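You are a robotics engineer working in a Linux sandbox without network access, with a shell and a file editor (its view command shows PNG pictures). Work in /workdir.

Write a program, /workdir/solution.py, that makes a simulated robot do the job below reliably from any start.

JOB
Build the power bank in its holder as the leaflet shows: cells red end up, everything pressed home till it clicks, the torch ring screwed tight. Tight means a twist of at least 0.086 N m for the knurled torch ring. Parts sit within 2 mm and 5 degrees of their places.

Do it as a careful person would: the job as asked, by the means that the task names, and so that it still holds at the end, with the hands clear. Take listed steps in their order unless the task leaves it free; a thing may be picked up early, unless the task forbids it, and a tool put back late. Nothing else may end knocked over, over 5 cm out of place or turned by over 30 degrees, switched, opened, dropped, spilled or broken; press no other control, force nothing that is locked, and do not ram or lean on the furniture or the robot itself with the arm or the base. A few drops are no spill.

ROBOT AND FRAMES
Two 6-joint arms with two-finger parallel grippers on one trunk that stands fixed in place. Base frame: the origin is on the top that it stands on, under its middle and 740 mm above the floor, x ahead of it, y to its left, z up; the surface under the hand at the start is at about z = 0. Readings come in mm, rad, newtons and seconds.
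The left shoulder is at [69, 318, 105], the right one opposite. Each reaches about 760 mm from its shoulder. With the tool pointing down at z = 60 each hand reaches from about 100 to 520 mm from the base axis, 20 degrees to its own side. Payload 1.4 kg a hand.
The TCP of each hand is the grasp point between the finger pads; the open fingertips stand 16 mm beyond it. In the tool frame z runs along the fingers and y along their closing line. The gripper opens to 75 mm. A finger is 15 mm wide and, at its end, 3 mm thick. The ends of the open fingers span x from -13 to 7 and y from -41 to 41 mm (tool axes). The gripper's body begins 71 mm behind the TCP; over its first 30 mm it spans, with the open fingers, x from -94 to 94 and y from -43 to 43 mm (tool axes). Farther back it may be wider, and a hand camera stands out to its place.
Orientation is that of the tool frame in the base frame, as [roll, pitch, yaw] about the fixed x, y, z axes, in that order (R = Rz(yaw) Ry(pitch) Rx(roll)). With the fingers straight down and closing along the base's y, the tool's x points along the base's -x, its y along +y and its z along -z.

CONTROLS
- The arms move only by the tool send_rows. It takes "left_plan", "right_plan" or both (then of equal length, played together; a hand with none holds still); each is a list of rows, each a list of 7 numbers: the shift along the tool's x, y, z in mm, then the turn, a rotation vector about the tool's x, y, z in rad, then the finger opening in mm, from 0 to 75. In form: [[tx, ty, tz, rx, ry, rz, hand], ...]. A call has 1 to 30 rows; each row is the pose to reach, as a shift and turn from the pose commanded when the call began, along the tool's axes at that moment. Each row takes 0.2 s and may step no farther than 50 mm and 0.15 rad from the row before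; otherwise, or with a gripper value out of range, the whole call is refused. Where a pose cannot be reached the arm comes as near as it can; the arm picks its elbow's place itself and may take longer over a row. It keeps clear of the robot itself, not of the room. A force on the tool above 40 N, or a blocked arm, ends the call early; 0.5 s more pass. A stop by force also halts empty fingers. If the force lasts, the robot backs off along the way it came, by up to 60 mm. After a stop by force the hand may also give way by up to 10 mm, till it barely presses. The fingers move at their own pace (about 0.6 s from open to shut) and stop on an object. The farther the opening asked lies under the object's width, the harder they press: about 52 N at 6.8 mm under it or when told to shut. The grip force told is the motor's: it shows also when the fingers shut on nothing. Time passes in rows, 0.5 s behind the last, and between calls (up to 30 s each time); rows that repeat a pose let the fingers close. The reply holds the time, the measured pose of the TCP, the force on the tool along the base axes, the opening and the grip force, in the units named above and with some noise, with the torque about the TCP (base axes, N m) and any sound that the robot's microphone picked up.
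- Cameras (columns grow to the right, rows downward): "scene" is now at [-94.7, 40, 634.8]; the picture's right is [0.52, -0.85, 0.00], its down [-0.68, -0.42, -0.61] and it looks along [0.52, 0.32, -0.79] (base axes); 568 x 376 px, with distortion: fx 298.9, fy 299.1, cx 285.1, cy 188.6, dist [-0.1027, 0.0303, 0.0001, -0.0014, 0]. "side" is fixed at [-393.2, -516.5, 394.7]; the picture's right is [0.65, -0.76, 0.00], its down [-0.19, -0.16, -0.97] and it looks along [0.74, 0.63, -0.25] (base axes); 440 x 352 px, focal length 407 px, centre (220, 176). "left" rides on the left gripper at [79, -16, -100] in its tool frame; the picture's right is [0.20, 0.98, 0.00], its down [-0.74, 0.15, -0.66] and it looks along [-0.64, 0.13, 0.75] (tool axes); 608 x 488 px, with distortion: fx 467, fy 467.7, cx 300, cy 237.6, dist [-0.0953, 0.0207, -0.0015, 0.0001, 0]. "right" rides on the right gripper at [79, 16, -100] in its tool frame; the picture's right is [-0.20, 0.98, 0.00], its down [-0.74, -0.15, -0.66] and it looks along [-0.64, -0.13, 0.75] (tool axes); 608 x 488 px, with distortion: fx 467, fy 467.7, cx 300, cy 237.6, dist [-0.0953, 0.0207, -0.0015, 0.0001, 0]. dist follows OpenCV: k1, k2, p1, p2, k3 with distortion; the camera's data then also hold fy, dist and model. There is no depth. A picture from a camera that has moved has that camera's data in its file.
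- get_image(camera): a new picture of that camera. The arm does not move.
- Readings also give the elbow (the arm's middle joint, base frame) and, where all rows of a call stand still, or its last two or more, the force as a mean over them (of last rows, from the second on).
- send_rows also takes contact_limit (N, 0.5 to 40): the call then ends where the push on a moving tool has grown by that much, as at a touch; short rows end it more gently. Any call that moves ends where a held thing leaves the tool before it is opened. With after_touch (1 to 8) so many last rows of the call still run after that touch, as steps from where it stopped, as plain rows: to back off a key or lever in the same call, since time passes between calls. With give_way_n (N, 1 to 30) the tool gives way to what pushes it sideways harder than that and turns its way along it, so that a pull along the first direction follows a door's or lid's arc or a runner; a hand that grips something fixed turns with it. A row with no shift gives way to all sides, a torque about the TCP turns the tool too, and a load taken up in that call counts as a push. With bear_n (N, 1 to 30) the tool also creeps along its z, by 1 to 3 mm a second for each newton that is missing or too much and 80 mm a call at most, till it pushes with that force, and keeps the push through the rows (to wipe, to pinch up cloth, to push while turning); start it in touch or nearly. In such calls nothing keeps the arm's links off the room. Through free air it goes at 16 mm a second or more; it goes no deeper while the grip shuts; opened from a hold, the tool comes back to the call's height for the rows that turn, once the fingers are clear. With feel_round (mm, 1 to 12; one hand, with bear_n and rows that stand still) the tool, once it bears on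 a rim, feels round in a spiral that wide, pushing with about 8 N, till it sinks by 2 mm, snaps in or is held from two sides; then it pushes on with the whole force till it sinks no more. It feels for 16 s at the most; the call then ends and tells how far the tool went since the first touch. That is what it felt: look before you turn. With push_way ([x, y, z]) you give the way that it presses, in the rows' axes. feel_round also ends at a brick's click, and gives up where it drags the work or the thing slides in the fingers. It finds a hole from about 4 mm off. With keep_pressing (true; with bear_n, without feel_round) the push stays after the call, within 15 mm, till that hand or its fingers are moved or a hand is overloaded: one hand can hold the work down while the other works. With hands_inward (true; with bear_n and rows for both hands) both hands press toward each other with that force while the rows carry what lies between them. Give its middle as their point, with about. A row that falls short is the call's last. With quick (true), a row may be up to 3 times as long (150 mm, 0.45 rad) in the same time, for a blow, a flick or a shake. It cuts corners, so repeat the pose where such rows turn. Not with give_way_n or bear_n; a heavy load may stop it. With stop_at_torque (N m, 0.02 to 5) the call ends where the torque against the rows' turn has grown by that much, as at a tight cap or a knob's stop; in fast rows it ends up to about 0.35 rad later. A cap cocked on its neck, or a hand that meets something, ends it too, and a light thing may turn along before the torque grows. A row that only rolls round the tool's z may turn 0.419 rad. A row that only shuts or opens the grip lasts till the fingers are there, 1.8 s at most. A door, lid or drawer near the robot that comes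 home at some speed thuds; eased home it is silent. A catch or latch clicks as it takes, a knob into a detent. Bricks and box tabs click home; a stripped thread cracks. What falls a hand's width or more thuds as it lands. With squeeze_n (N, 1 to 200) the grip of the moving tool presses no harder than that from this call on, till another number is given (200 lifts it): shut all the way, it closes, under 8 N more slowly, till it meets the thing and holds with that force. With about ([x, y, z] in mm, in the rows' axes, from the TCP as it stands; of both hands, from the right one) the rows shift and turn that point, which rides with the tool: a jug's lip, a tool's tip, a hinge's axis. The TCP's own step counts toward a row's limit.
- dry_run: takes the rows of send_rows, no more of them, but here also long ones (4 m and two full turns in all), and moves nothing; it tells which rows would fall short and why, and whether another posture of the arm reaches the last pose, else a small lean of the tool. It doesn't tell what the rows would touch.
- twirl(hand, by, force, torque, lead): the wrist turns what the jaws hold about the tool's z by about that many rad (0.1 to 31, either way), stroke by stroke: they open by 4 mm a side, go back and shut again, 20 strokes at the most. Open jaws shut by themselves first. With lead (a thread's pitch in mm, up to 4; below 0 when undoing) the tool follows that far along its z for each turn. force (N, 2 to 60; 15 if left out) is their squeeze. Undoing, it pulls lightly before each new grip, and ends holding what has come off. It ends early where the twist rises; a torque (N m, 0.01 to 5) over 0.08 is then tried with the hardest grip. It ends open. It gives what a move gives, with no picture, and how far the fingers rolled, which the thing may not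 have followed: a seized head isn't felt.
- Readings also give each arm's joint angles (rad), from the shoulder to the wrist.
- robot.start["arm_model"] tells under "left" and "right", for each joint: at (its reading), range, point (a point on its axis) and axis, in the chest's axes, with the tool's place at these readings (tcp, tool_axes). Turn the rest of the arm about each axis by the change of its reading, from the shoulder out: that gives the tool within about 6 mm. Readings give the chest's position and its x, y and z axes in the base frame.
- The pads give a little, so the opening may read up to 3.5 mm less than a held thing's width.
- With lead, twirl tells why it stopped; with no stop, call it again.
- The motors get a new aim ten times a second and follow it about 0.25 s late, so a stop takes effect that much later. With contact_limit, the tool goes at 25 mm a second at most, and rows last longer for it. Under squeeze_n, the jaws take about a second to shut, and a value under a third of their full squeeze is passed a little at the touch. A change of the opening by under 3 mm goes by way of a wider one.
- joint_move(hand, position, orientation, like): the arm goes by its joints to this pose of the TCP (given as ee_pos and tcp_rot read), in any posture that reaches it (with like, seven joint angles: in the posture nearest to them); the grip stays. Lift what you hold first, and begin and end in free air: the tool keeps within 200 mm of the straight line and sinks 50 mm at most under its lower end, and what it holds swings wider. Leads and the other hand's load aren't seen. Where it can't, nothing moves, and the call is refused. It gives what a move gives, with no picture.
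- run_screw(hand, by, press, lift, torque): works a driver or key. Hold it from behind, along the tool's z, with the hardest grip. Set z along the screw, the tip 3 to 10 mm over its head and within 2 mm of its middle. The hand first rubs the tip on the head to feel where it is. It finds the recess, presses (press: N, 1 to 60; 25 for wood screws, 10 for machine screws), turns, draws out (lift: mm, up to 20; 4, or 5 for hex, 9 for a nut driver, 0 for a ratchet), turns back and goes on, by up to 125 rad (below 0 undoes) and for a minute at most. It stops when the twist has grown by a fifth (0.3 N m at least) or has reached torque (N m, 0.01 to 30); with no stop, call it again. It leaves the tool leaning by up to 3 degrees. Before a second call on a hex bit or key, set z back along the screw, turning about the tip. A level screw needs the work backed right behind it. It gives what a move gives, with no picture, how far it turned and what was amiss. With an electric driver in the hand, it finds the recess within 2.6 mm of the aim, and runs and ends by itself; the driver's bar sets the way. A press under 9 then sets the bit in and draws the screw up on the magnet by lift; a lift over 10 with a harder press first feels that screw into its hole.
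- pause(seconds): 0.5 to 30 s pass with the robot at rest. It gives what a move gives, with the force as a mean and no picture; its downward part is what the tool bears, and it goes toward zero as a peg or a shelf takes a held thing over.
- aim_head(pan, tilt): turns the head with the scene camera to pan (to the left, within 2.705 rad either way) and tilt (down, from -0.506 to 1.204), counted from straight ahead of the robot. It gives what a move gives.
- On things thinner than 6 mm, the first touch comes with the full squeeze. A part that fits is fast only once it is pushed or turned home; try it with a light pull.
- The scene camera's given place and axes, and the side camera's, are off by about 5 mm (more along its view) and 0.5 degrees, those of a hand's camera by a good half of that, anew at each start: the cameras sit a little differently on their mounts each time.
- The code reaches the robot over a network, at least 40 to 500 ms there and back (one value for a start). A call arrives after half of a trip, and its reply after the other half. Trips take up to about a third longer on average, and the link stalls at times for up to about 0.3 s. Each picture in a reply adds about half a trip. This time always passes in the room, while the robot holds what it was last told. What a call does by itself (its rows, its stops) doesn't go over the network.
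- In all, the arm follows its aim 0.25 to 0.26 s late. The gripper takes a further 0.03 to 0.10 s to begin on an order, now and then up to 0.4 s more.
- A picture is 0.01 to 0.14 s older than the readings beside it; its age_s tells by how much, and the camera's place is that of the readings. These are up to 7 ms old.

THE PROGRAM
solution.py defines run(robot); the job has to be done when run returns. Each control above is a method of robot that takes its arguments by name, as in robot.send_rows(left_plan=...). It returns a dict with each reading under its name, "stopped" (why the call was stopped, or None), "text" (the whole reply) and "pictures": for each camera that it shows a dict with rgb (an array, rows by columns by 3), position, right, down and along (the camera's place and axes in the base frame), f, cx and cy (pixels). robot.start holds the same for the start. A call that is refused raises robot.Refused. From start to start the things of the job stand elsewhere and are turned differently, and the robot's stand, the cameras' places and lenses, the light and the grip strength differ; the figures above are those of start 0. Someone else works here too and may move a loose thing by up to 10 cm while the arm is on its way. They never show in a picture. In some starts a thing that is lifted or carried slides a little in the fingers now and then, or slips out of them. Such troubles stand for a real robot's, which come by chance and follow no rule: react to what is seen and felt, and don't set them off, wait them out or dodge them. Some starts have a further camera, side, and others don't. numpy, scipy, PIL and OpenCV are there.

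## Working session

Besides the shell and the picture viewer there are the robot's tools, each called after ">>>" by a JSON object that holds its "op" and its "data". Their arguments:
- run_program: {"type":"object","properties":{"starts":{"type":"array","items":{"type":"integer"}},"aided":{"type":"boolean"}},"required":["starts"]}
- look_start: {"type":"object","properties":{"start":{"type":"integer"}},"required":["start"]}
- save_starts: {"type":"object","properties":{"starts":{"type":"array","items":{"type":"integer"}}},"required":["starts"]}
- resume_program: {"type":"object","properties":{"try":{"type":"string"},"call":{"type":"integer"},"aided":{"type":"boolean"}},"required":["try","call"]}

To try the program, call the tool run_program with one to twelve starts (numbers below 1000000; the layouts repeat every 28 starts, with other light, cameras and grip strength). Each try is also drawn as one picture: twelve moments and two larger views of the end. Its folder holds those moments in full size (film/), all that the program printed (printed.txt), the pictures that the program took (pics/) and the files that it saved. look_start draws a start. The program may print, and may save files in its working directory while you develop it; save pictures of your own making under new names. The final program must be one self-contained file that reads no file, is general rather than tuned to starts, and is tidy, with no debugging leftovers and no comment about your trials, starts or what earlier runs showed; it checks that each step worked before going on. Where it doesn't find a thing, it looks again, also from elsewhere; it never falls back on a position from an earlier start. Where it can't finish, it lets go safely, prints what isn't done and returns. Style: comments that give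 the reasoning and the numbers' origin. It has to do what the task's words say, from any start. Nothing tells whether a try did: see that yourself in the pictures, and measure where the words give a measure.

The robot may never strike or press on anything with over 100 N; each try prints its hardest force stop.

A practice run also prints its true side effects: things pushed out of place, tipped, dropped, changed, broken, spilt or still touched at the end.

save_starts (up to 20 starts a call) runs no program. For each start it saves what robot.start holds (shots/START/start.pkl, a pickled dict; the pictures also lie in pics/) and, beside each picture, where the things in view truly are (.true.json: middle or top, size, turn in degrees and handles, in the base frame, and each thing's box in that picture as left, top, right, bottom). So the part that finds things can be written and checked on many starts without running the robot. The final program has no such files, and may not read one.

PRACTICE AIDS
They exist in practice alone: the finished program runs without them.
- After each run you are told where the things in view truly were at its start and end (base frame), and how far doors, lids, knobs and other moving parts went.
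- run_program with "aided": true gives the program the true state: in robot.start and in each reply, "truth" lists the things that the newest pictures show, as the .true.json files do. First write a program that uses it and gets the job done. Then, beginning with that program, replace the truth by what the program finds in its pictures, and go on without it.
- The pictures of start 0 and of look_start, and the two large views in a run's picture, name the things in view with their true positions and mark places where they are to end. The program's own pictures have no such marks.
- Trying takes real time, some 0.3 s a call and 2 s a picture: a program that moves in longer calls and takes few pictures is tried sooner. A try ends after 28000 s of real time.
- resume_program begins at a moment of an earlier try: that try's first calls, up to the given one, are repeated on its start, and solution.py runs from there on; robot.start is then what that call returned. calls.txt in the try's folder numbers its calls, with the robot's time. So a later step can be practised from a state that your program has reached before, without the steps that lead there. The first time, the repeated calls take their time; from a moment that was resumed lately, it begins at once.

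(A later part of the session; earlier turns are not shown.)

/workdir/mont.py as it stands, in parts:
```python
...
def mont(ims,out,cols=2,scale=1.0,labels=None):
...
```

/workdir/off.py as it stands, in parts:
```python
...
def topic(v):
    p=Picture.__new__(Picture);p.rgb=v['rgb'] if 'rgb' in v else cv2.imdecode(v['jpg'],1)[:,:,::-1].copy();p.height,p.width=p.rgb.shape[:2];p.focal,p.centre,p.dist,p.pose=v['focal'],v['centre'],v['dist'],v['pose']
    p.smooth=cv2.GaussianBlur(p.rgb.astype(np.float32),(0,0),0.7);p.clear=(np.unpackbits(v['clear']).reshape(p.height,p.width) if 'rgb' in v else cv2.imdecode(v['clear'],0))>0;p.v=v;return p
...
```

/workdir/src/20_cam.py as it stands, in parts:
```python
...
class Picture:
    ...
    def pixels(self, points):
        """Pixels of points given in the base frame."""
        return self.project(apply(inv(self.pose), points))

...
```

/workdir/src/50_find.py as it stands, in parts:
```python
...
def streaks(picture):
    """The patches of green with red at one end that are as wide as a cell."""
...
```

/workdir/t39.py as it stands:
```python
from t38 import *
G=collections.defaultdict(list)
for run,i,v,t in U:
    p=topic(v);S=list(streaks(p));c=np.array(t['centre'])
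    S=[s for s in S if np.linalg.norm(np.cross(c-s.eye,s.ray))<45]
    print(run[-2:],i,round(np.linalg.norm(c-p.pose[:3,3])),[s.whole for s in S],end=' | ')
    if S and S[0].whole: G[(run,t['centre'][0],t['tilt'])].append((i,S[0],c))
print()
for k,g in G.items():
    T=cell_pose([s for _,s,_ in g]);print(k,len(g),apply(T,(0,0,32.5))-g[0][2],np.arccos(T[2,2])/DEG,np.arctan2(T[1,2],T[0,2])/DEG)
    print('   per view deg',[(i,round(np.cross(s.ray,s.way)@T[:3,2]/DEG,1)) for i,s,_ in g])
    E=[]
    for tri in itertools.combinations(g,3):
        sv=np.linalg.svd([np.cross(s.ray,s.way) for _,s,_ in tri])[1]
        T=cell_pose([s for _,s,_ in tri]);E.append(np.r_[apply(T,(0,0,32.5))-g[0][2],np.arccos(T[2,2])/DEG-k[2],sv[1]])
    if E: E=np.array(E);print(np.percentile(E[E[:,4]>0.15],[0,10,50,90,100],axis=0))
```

```bash
cd /workdir && sed -n 95,145p src/45_move.py; cat t38.py t37.py t41.py; cat t16.py
```

```text
    def learn_aim(self, rise=0.0):
        """Rows count from the commanded pose, which is not told; a joint_move to where the tool is sets it."""
        T = shift(z=rise) @ tool_at(self.hand, self.q + self.friction(self.q)[0])
        self.read(self.robot.joint_move(hand=self.hand, position=T[:3, 3].tolist(),
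                                        orientation=Rotation.from_matrix(T[:3, :3]).as_euler("xyz").tolist(),
                                        like=list(self.reply[self.hand + "_joint angles"])))
        self.aim, self.astray = joints_for(self.hand, T), False

    def rows(self, aims):
        origin, rows, last = inv(tool_at(self.hand, self.aim)), [], np.zeros(3)
        for q in aims:
            v = to_vec(origin @ tool_at(self.hand, q))
            beyond = v[3:] * (1 - 2 * np.pi / max(np.linalg.norm(v[3:]), 1e-9))  # the same turn, counted past a half turn
            last = v[3:] if np.linalg.norm(last) < 2 else min(v[3:], beyond, key=lambda w: np.linalg.norm(w - last))
            rows.append([*v[:3].tolist(), *last.tolist(), float(self.opening)])
        return {self.hand + "_plan": rows}

    def send(self, aims, swung=0, **options):
        """Plays joint aims, one a row."""
        for first in range(0, len(aims), 30):
            plan = self.rows(aims[first:first + 30])
            for q, row in zip(aims[first:], *plan.values()):
                if self.aloft_opening and (self.model.tool(q) @ TIP)[2, 3] > self.aloft_opening[0]:
                    self.opening, self.aloft_opening = self.aloft_opening[1], None
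                row[6] = float(self.opening)
            reply = self.robot.send_rows(**plan, **options)
            self.aim = aims[first:first + 30][-1]
            self.read(reply, swung)
            stopped = reply["stopped"] or next((key for key in reply if "out of reach" in key), None)
            if stopped:
                self.aim, self.astray = self.q, True
                raise Trouble("the arm was stopped: " + str(stopped))

    def allows(self, path, then=()):
        """Whether the robot, which keeps clear of itself, would follow this path and then take these postures."""
        picked = np.unique(np.linspace(0, len(path) - 1, 22).round().astype(int))
        try:
            return not any("fall short" in key for key in self.robot.dry_run(**self.rows([path[i] for i in picked] + list(then))))
        except self.robot.Refused:
            return False

    def steps(self, a, path, pace=1.0):
        """Splits a path of joint angles into rows; at pace 1 they keep under the limits of 50 mm and 0.15 rad
        by what the friction's lead may add. Nor do the shoulder and the elbow turn faster than that."""
        rows = []
        for b in path:
            poses = [tool_at(self.hand, a + (b - a) * t) for t in np.linspace(0, 1, 7)]
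            moves = np.array([to_vec(inv(T) @ U) for T, U in zip(poses, poses[1:])])
            longest = max(np.linalg.norm(moves[:, :3], axis=1).max() / 44, np.linalg.norm(moves[:, 3:], axis=1).max() / 0.135)
            count = int(max(6 * longest, abs(b - a)[1:3].max() / 0.135) / pace) + 1
            rows += [a + (b - a) * i / count for i in range(1, count + 1)]
from off import *
D=[d for d in pickle.load(open('v/stray.pkl','rb')) if d[3]['centre'][2]>0]
U=[]
for d in D:
    if not any(e[0]==d[0] and e[3]['centre']==d[3]['centre'] and abs(e[2]['q']-d[2]['q']).max()<0.05 for e in U): U.append(d)
RAD=8.8
def stray_edges(eye):
    toward = np.arctan2(eye[1], eye[0])
    edges=can_sides(eye, RAD, 2, 52, 3 * GREEN, 16) + can_sides(eye, RAD, 56, 61, 2 * RED, 4)
    edges+=[circle(0, 0, z, 8.83, ANY, 10, toward, 2.4) for z in (0, 54.57, 62.22)]
    return np.vstack(edges+[cell_top_edges(eye)[::2]]*int(eye[2]-64>0.5*np.hypot(*eye[:2])))
def stray_guesses(picture):
    log = np.log(picture.smooth + 12)
    green, red = (np.uint8((log @ colour > least) & picture.clear) for colour, least in ((GREEN, 0.3), (RED, 0.5)))
    _, bodies, body_stats, body_at = cv2.connectedComponentsWithStats(cv2.morphologyEx(green, cv2.MORPH_CLOSE, np.ones((5, 5))) & ~red)
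    count, bands, band_stats, band_at = cv2.connectedComponentsWithStats(cv2.dilate(red, np.ones((7, 7))))
    for band, body in np.unique(np.c_[bands[bands * bodies > 0], bodies[bands * bodies > 0]], axis=0):
        if body_stats[body, 4] > 150:
            eye, guesses = picture.pose[:3, 3], []
            ray = picture.on_plane(band_at[band], 0)[0] - eye
            ray /= np.linalg.norm(ray)
            for z in (9, 22, 35):
                middle = picture.on_plane(body_at[body], z)[0]
                nearest = eye + ray * ((middle - eye) @ ray) - middle
                for side in (-1, 1) if np.linalg.norm(nearest) < 40 else ():
                    axis = nearest + side * ray * np.sqrt(max(30 ** 2 - nearest @ nearest, 9))
                    guesses.append(flat(*middle, np.arctan2(axis[1], axis[0])) @ turn(1, np.arctan2(np.hypot(*axis[:2]), axis[2])) @ shift(z=-28))
            if guesses:
                yield guesses
if __name__=='__main__':
  ims=[];lab=[]
  for run,i,v,t in U:
    p=topic(v);t0=time.time();res=[]
    for g in stray_guesses(p):
        f=max((Fit(p,stray_edges,inv(p.pose)@T,spread(10,10,10,15,15,1),(8,5,3,2)) for T in g),key=lambda f:f.count)
        T=p.pose@f.pose;res.append((np.linalg.norm(apply(T,(0,0,32.5))-t['centre']),f,T))
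    if not res: print(run[-2:],i,'none');continue
    d,f,T=min(res,key=lambda r:r[0]);whole=f.count/len(stray_edges(inv(f.pose)[:3,3]))
    print(run[-2:],i,len(res),round(np.linalg.norm(f.pose[:3,3])),round(f.share,2),round(whole,2),(apply(T,(0,0,32.5))-t['centre']).round(1),round(np.arccos(T[2,2])/DEG-t['tilt']),round(np.arctan2(T[1,2],T[0,2])/DEG),round(time.time()-t0,2))
    ims.append(draw(p,stray_edges,f.pose,f,size=200));lab.append(f"{run[-2:]} {i}")
  mont(ims[:40],'v/a.png',8,1,lab[:40])
from off import *
# collect pictures that show a non-upright cell, with truth
out=[]
for run in ('030_start24','030_start38','025_start3'):
    L,V=getlog(run);tr={l[0]:l[3].get('truth',[]) for l in L if l[1]=='get_image'};seen=set()
    for i,v in enumerate(V):
        if v['n'] in seen or v['width']<25: continue
        seen.add(v['n']);p=topic(v)
        for t in tr.get(v['n'],[]):
            if 'lithium' in t['name'] and t['tilt']>16 and p.sees(p.pixels(np.array([t['centre']])),15)[0]:
                out.append((run,i,v,t))
print(len(out));print(collections.Counter((o[0],tuple(o[3]['centre']),o[3]['tilt']) for o in out));print(out[0][3])
pickle.dump(out,open('v/stray.pkl','wb'))
ims=[];lab=[]
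for run,i,v,t in out[::max(1,len(out)//28)]:
    p=topic(v);u=p.pixels(np.array([t['centre']]))[0];ims.append(cv2.getRectSubPix(p.rgb[:,:,::-1].copy(),(200,200),tuple(map(float,u)))[::-1,::-1].copy());lab.append(f"{run[-2:]} {i}")
mont(ims,'v/a.png',8,1,lab)
from off import *
for run in sorted(glob.glob('runs/0[23]*')):
    try: L,V=getlog(run[5:])
    except: continue
    tr={l[0]:l[3].get('truth',[]) for l in L if l[1]=='get_image'}
    for i,v in enumerate(V):
        if v['tag']=='reflector' and v['width']>60 and V[i-1]['tag']=='fix' and V[i-1]['n']==v['n']:
            p=topic(v);g=V[i-1]['fit']@shift(z=98);o=[]
            for pr in (spread(3,3,.1,.1,.1,1),spread(2,2,3,3,3,2)):
                f=best_fit(p,lambda eye:circle(0,0,10,9.75,3*BRIGHT,32),g,pr,(5,14));o.append((round(f.share,2),vec(inv(g)@f.pose)[:5]))
            print(run[5:],i,*o[0],*o[1],[(t['centre'],t['tilt']) for t in tr[v['n']] if 'refl' in t['name']])
from off import *
import sys
def setup(f):
    H,th=pickle.load(open(f,'rb'));b=bench(H,Job);b.seen=[Thing(next(k for k in KINDS if k.name==n),T) for n,T in th]
    if b.arms[1].outward(H)[1]>540: del b.arms[1]
    b.busy=b.arms[0];b.survey=lambda *a:0;b.take_stock();return b
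def G(th,g): return f"{g.cost:.0f}{g.arm.hand[0]}"+(f"/p{np.arctan2(g.hold[0,2],-g.hold[2,2])/DEG:.0f}" if g.cost>2 else '')
if __name__=='__main__':
 for f in sys.argv[1:]:
    b=setup(f);o=[];t=time.time()
    for step in STEPS:
        pl=b.places(step);goals=[b.holder@p@shift(z=step.entries[0]-step.seat) for p in pl]
        op=[(th,b.grips(th,goals)) for th in b.known(step.kind)];op.sort(key=lambda p:p[1][0].cost if p[1] else 50)
        if op:
            th,g=op[0]
            if g: o.append(f"{step.kind.name[:3]}:{G(th,g[0])}")
            else:
                sp=b.free_spots(th.kind);sp=list(itertools.islice((s for s in sp[:150] if any(g.cost<6 for g in b.grips(Thing(th.kind,s),goals,ignored=th))),5 if th.kind.round else 20));g=b.grips(th,b.turnings(th.kind,sp),True)
                o.append(f"{step.kind.name[:3].upper()}({th.pose[0,3]:.0f},{th.pose[1,3]:.0f};{yaw_of(th.pose)/DEG:.0f}) spots {len(sp)} "+(G(th,g[0]) if g else f'NONE rake {b.rake(th)}'))
            b.seen.remove(th)
        else: o.append('MISSING '+step.kind.name)
        b.built.append(Thing(step.kind,pl[0]))
    print(f[-22:-4],vec(b.holder)[:2].round(),round(time.time()-t),' '.join(o))
```

```bash
cd /workdir && python t39.py 2>&1 | cut -c1-400 | tail -40
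```

```text
24 88 284 [np.False_] | 24 92 203 [] | 24 93 299 [np.False_] | 24 94 309 [np.True_] | 24 95 298 [np.True_] | 24 96 324 [np.False_] | 24 97 212 [np.True_] | 24 98 304 [np.False_] | 24 99 300 [np.True_] | 24 100 305 [np.True_] | 24 126 351 [np.False_] | 24 127 383 [np.False_] | 24 163 344 [np.True_] | 24 164 209 [np.True_] | 24 167 307 [np.True_] | 38 80 206 [] | 38 81 188 [] | 38 93 417 [np.False_]
('030_start24', 249.0, 90) 8 [ 0.23  1.29 -0.03] 89.93812405483118 94.67908444803074
   per view deg [(94, np.float64(-0.3)), (95, np.float64(-0.1)), (97, np.float64(0.0)), (99, np.float64(0.1)), (100, np.float64(0.0)), (163, np.float64(-0.1)), (164, np.float64(-0.0)), (167, np.float64(0.3))]
[[-0.52  0.45 -1.32 -1.27  0.15]
 [-0.15  0.88 -0.94 -0.54  0.17]
 [ 0.17  1.28 -0.15 -0.08  0.48]
 [ 0.6   1.49  0.88  0.22  0.51]
 [ 0.73  1.71  1.85  0.38  0.52]]
('030_start38', 326.0, 20) 8 [-1.33  0.46  0.39] 22.19530627561141 -52.927984247480715
   per view deg [(94, np.float64(-0.7)), (97, np.float64(1.8)), (98, np.float64(-0.5)), (99, np.float64(-0.7)), (101, np.float64(0.0)), (107, np.float64(-0.1)), (122, np.float64(0.4)), (123, np.float64(0.7))]
[[ -2.67 -16.36  -3.92  -1.64   0.33]
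 [ -1.94  -1.17  -1.39   1.04   0.54]
 [ -1.04   0.26   0.53   2.31   0.93]
 [ -0.08   1.14   2.56   3.91   1.09]
 [ 11.08   1.63  50.51 137.39   1.19]]
('030_start38', 222.0, 90) 7 [-1.31  0.94 -0.45] 89.09426537466092 -126.52948549473048
   per view deg [(160, np.float64(0.7)), (164, np.float64(0.5)), (175, np.float64(1.0)), (176, np.float64(-1.6)), (181, np.float64(-0.3)), (183, np.float64(-0.5)), (184, np.float64(-0.2))]
[[-3.14 -0.06 -4.56 -8.19  0.17]
 [-2.29  0.31 -2.89 -6.59  0.19]
 [-1.36  0.83 -0.42 -0.13  0.29]
 [-0.68  1.38  0.66  1.38  0.43]
 [-0.48  1.76  2.09  2.97  0.46]]
('030_start38', 429.0, 90) 5 [ 0.95  1.83 -0.07] 89.8692784296943 47.74013758999187
   per view deg [(187, np.float64(-0.1)), (188, np.float64(0.1)), (189, np.float64(-0.0)), (190, np.float64(-0.0)), (191, np.float64(-0.0))]
[[-0.3   0.84 -1.23 -0.26  0.25]
 [-0.25  0.95 -0.93 -0.26  0.26]
 [ 1.11  1.87 -0.13 -0.14  0.3 ]
 [ 1.42  2.23  1.73  0.08  0.35]
 [ 1.47  2.28  1.77  0.18  0.36]]
```

```bash
cd /workdir && cat t36.py; python t36.py 2>&1 | cut -c1-200 | tail -30; grep -l "left the tool" runs/*/log.txt; nproc
```

```text
import re,sys,glob,numpy as np
for d in sorted(glob.glob('runs/0[23]*')):
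    try: L=open(d+'/log.txt').read().split('\n')
    except: continue
    out=[];name='';n=0;first=False
    for l in L:
        if l.startswith('==='): name=l.split()[1]
        if l.startswith(' at '): n+=1;k=0
        if 'left the tool' in l and l.startswith('   #'): out.append(f"OUT[{n}:{name} k{k} {re.search(r'row [0-9]+',l)[0]}]")
        m=re.match(r' held ([\d.]+) (\d+) \[(.*?)\]',l)
        if m:
            v=np.array(m[3].split(),float);k+=1
            if float(m[1])>0.6 and (abs(v[2])>(2 if k==1 else 1) or abs(v[4])>(3 if k==1 else 2)): out.append(f"{n}:{name} k{k} {v[[0,2,4]].round(1)}")
    print(d[5:],n,'picks',' | '.join(out[:9]))
021_start33 0 picks 
021_start42 0 picks 
021_start44 0 picks 
021_start54 0 picks 
021_start55 0 picks 
022_start16 0 picks 
023_start0 3 picks OUT[3:cell k0 row 7]
023_start27 17 picks 1:blue k1 [ 2.9 -2.7 -0. ]
023_start3 16 picks 16:sleeve k1 [ 0.7  6.8 -1.9]
024_start0 0 picks 
024_start27 0 picks 
024_start3 0 picks 
025_start0 4 picks 1:sleeve k1 [ 0.2  2.4 -1. ] | 3:reflector k2 [-2.4  1.1  1.1]
025_start3 4 picks 1:sleeve k1 [-1.4  2.6 -0.9]
025_start4 0 picks 
026_start0 4 picks 3:reflector k12 [ 1.1 -2.8  4.8]
026_start3 4 picks 1:sleeve k1 [-1.4  2.8 -1. ]
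026_start8 0 picks 
027_start0 0 picks 
027_start1 0 picks 
027_start3 0 picks 
028_start29 15 picks 
028_start3 23 picks 16:sleeve k1 [ 0.6  3.2 -1.1] | 19:torch k12 [ 0.3 -1.   0.3]
028_start33 21 picks 13:orange k2 [ 0.3 -4.5 -1. ] | 20:torch k3 [-0.7  1.   0. ] | OUT[21:torch k3 row 17]
029_start29 4 picks 1:sleeve k1 [ 2.4  3.3 -1.9] | 1:sleeve k4 [ 1.4 -1.5 -1.5] | 2:cover k1 [ 1.8 -2.5 -1.1]
029_start35 0 picks 
029_start38 3 picks 2:sleeve k4 [ 0.9 -1.9 -0.8] | 2:sleeve k5 [-0.8  1.9  1. ]
030_start24 13 picks OUT[2:grey k1 row 8] | OUT[7:cell k0 row 7]
030_start35 19 picks 16:sleeve k1 [-6.9 12.1  0.2]
030_start38 15 picks OUT[10:cell k0 row 7] | 13:cell k1 [ 2.7  4.  -5.5] | 13:cell k2 [ 33.6  16.4 -37.8] | 13:cell k3 [ 0.6 -1.4 -0.6] | 13:cell k17 [-1.8 -3.1  0.4] | 15:cell k1 [-3.7  4.8  3.9] | 1
runs/014_start0/log.txt
runs/023_start0/log.txt
runs/028_start33/log.txt
runs/030_start24/log.txt
runs/030_start38/log.txt
2
```

```bash
cd /workdir && cat > t42.py <<'E'
from t38 import *
ims=[];lab=[]
for run,i,v,t in U:
    p=topic(v);c=np.array(t['centre']);S=[s for s in streaks(p) if np.linalg.norm(np.cross(c-s.eye,s.ray))<45]
    if not S or not S[0].whole:
        u=p.pixels(c[None])[0];im=p.rgb[:,:,::-1].copy();im[~p.clear]=im[~p.clear]*.7+[40,0,0];ims.append(cv2.getRectSubPix(im,(200,200),tuple(map(float,u)))[::-1,::-1].copy());lab.append(f"{run[-2:]} {i} {len(S)}")
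print(len(U),len(ims));mont(ims[:32],'v/a.png',8,1,lab[:32])
E
python t42.py
```

```text
45 17
```

View /workdir/v/a.png

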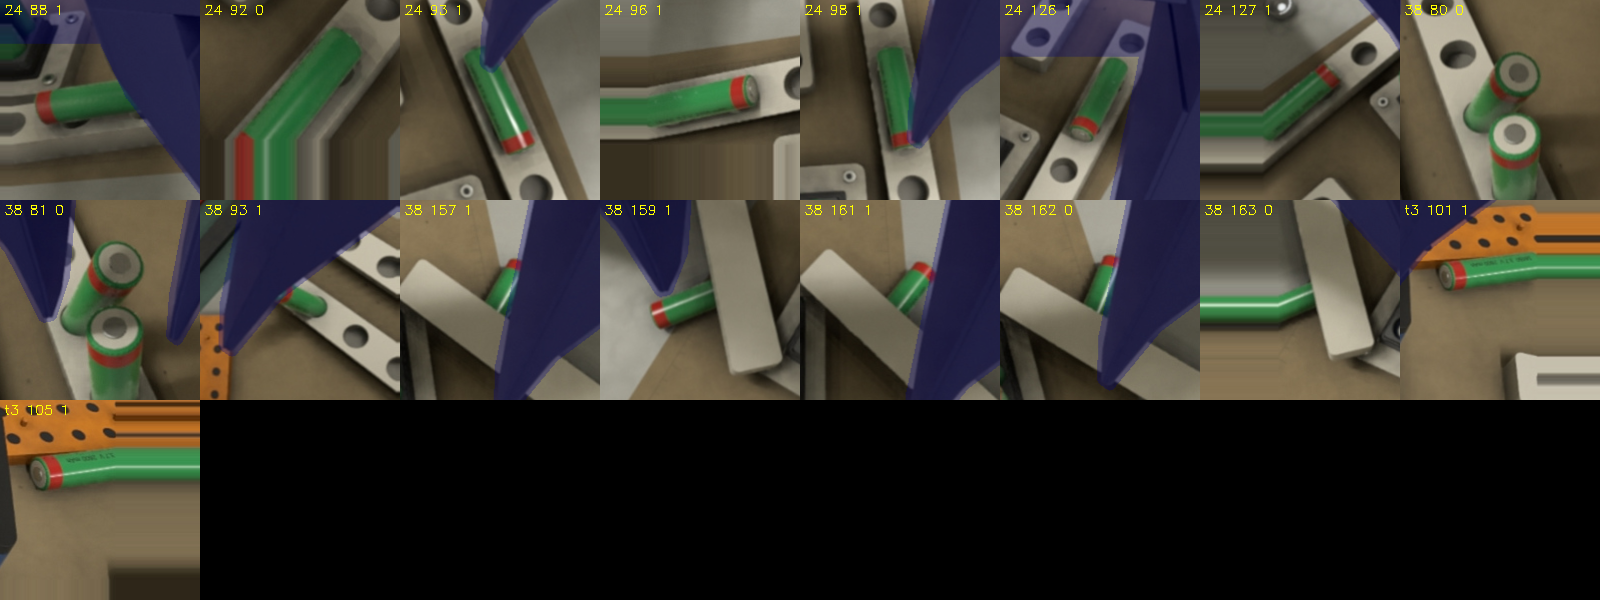

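```bash
cd /workdir && for r in runs/028* runs/029* runs/030_start35 runs/030_start24; do echo $r; awk '/^===/{n=$2} /^ pressed/{sub(/.*to/,""); printf "%s%s|", n, $0} /^ measure/ && !/cell/ && !/torch/{sub(/\[\(.*/,""); sub(/measure/,""); printf "%s|", $0}' $r/log.txt | tr -s ' ' | cut -c1-1300; echo; done
```

```text
runs/028_start29
 blue contact plate 0.93 [-0.21 0.47 -0.02 -0.26 0.21 -0.21] |cell [42.01 10.01 77.42] True|cell [19.1 9.76 77.11] True|cell [-1.09 10.29 77.2 ] True|cell [-22.97 10.9 77.59] True|cell [-42.96 9.72 77.35] True| red contact plate 0.99 [-0.85 0.2 0.65 -0.41 0.68 0.59] | board 0.9 [-0.25 -0.07 -0.15 0.93 0.62 -0.35] |

runs/028_start3
 blue contact plate 0.9 [ 0.32 -0.5 -0.29 -0.22 -0.23 0.18] |grey [10.32 0.91 22.93] True|cell [-41.08 9.79 77.4 ] True|cell [-20.44 11.72 77.8 ] True|cell [ 0.9 12.41 77.97] True|cell [21.65 8.56 77.63] True|cell [40.81 10.93 77.49] True| red contact plate 0.97 [-0.29 0.26 1.37 -1.81 -0. -0.17] | board 0.94 [-0.66 -0.09 0.23 -0.57 0.87 0.29] | sleeve 0.92 [ 0.21 -0.45 -0.46 0.04 0.83 -0.03] []| cover 0.89 [-0.63 -0.21 0.34 -0.58 0.31 0.08] []| reflector 0.78 [ 1.18 -0.2 -0.99 -0.06 0.86 0. ] |

runs/028_start33
 blue contact plate 0.94 [-0.01 0.74 -0.58 -0.37 -0.33 0.11] |cell [41.44 10.73 77.24] True|cell [20.12 11.43 77.26] True|cell [-1.03 10.06 77.35] True|cell [-20.95 12.81 77.31] True|cell [-42.49 10.12 77.43] True| red contact plate 0.97 [-0.14 0.23 0.2 -0.36 0.19 -0.13] | board 0.87 [ 0.02 -0.19 -0.5 -1.29 -0.72 -0.09] | sleeve 0.92 [ 0.42 -0.2 -1.07 0.01 1.08 0.91] []| cover 0.89 [-0.03 -0.57 -0.31 -0.3 0.44 -0.02] []| reflector 0.78 [ 0.59 -0.24 -0.14 0.34 0.16 0. ] |

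runs/029_start29
 sleeve 0.83 [-1.14 -0.16 0.18 -0.34 1.26 -0.07] []| cover 0.99 [-0.87 0.09 0.61 0.37 -0.21 0.15] []| reflector 0.97 [ 0.07 -0.71 -0.5 -0.42 -0.66 0. ] |

runs/029_start35

runs/029_start38
 sleeve 0.83 [-1.25 -1.72 0.52 -1.5 1.17 -0.07] []| sleeve 0.82 [-1.2 -1.73 0.28 -1.5 1.07 -0.09] []| cover 0.95 [-0.27 0.2 0.01 -0.94 0.32 -0.18] []|

runs/030_start35
 blue contact plate 0.89 [ 0.61 0.75 -0.68 -0.08 -0.37 0.1 ] |grey [11.46 0.59 22.06] True|grey [11.26 1.56 22.24] True|cell [41.18 11.52 76.89] True|cell [20.41 8.93 77.19] True|cell [-0.1 11.31 77.14] True|cell [-20.75 10.04 77.52] True|cell [-42.01 11.6 76.98] True| red contact plate 0.99 [-0.36 -0.01 0.9 -0.15 0.42 0.07] | board 0.88 [-0.46 -0.03 0.05 0.25 0.55 -0.07] | sleeve 0.76 [ 0.7 0.66 0.21 0.37 0.73 -0.02] []| cover 0.89 [-0.82 0.25 0.43 -0.65 0.2 -0.29] []| reflector 0.66 [ 2.16 0.63 -2.41 -0.07 -0.05 -0. ] |reflector [ -0.27 -0.38 107.94] False|reflector [ -0.1 0.42 108.04] False| reflector 0.66 [-0.11 -0.59 1.86 -1.77 -5.74 0.02] |

runs/030_start24
 blue contact plate 0.93 [ 0.22 0.23 -0.63 -0.22 -0.46 -0.15] |cell [-41.5 9.97 78.42] True|cell [-18.63 10.62 78.16] True|cell [42.42 9.16 77.13] True|cell [ 0.66 8.43 78.35] True|
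```

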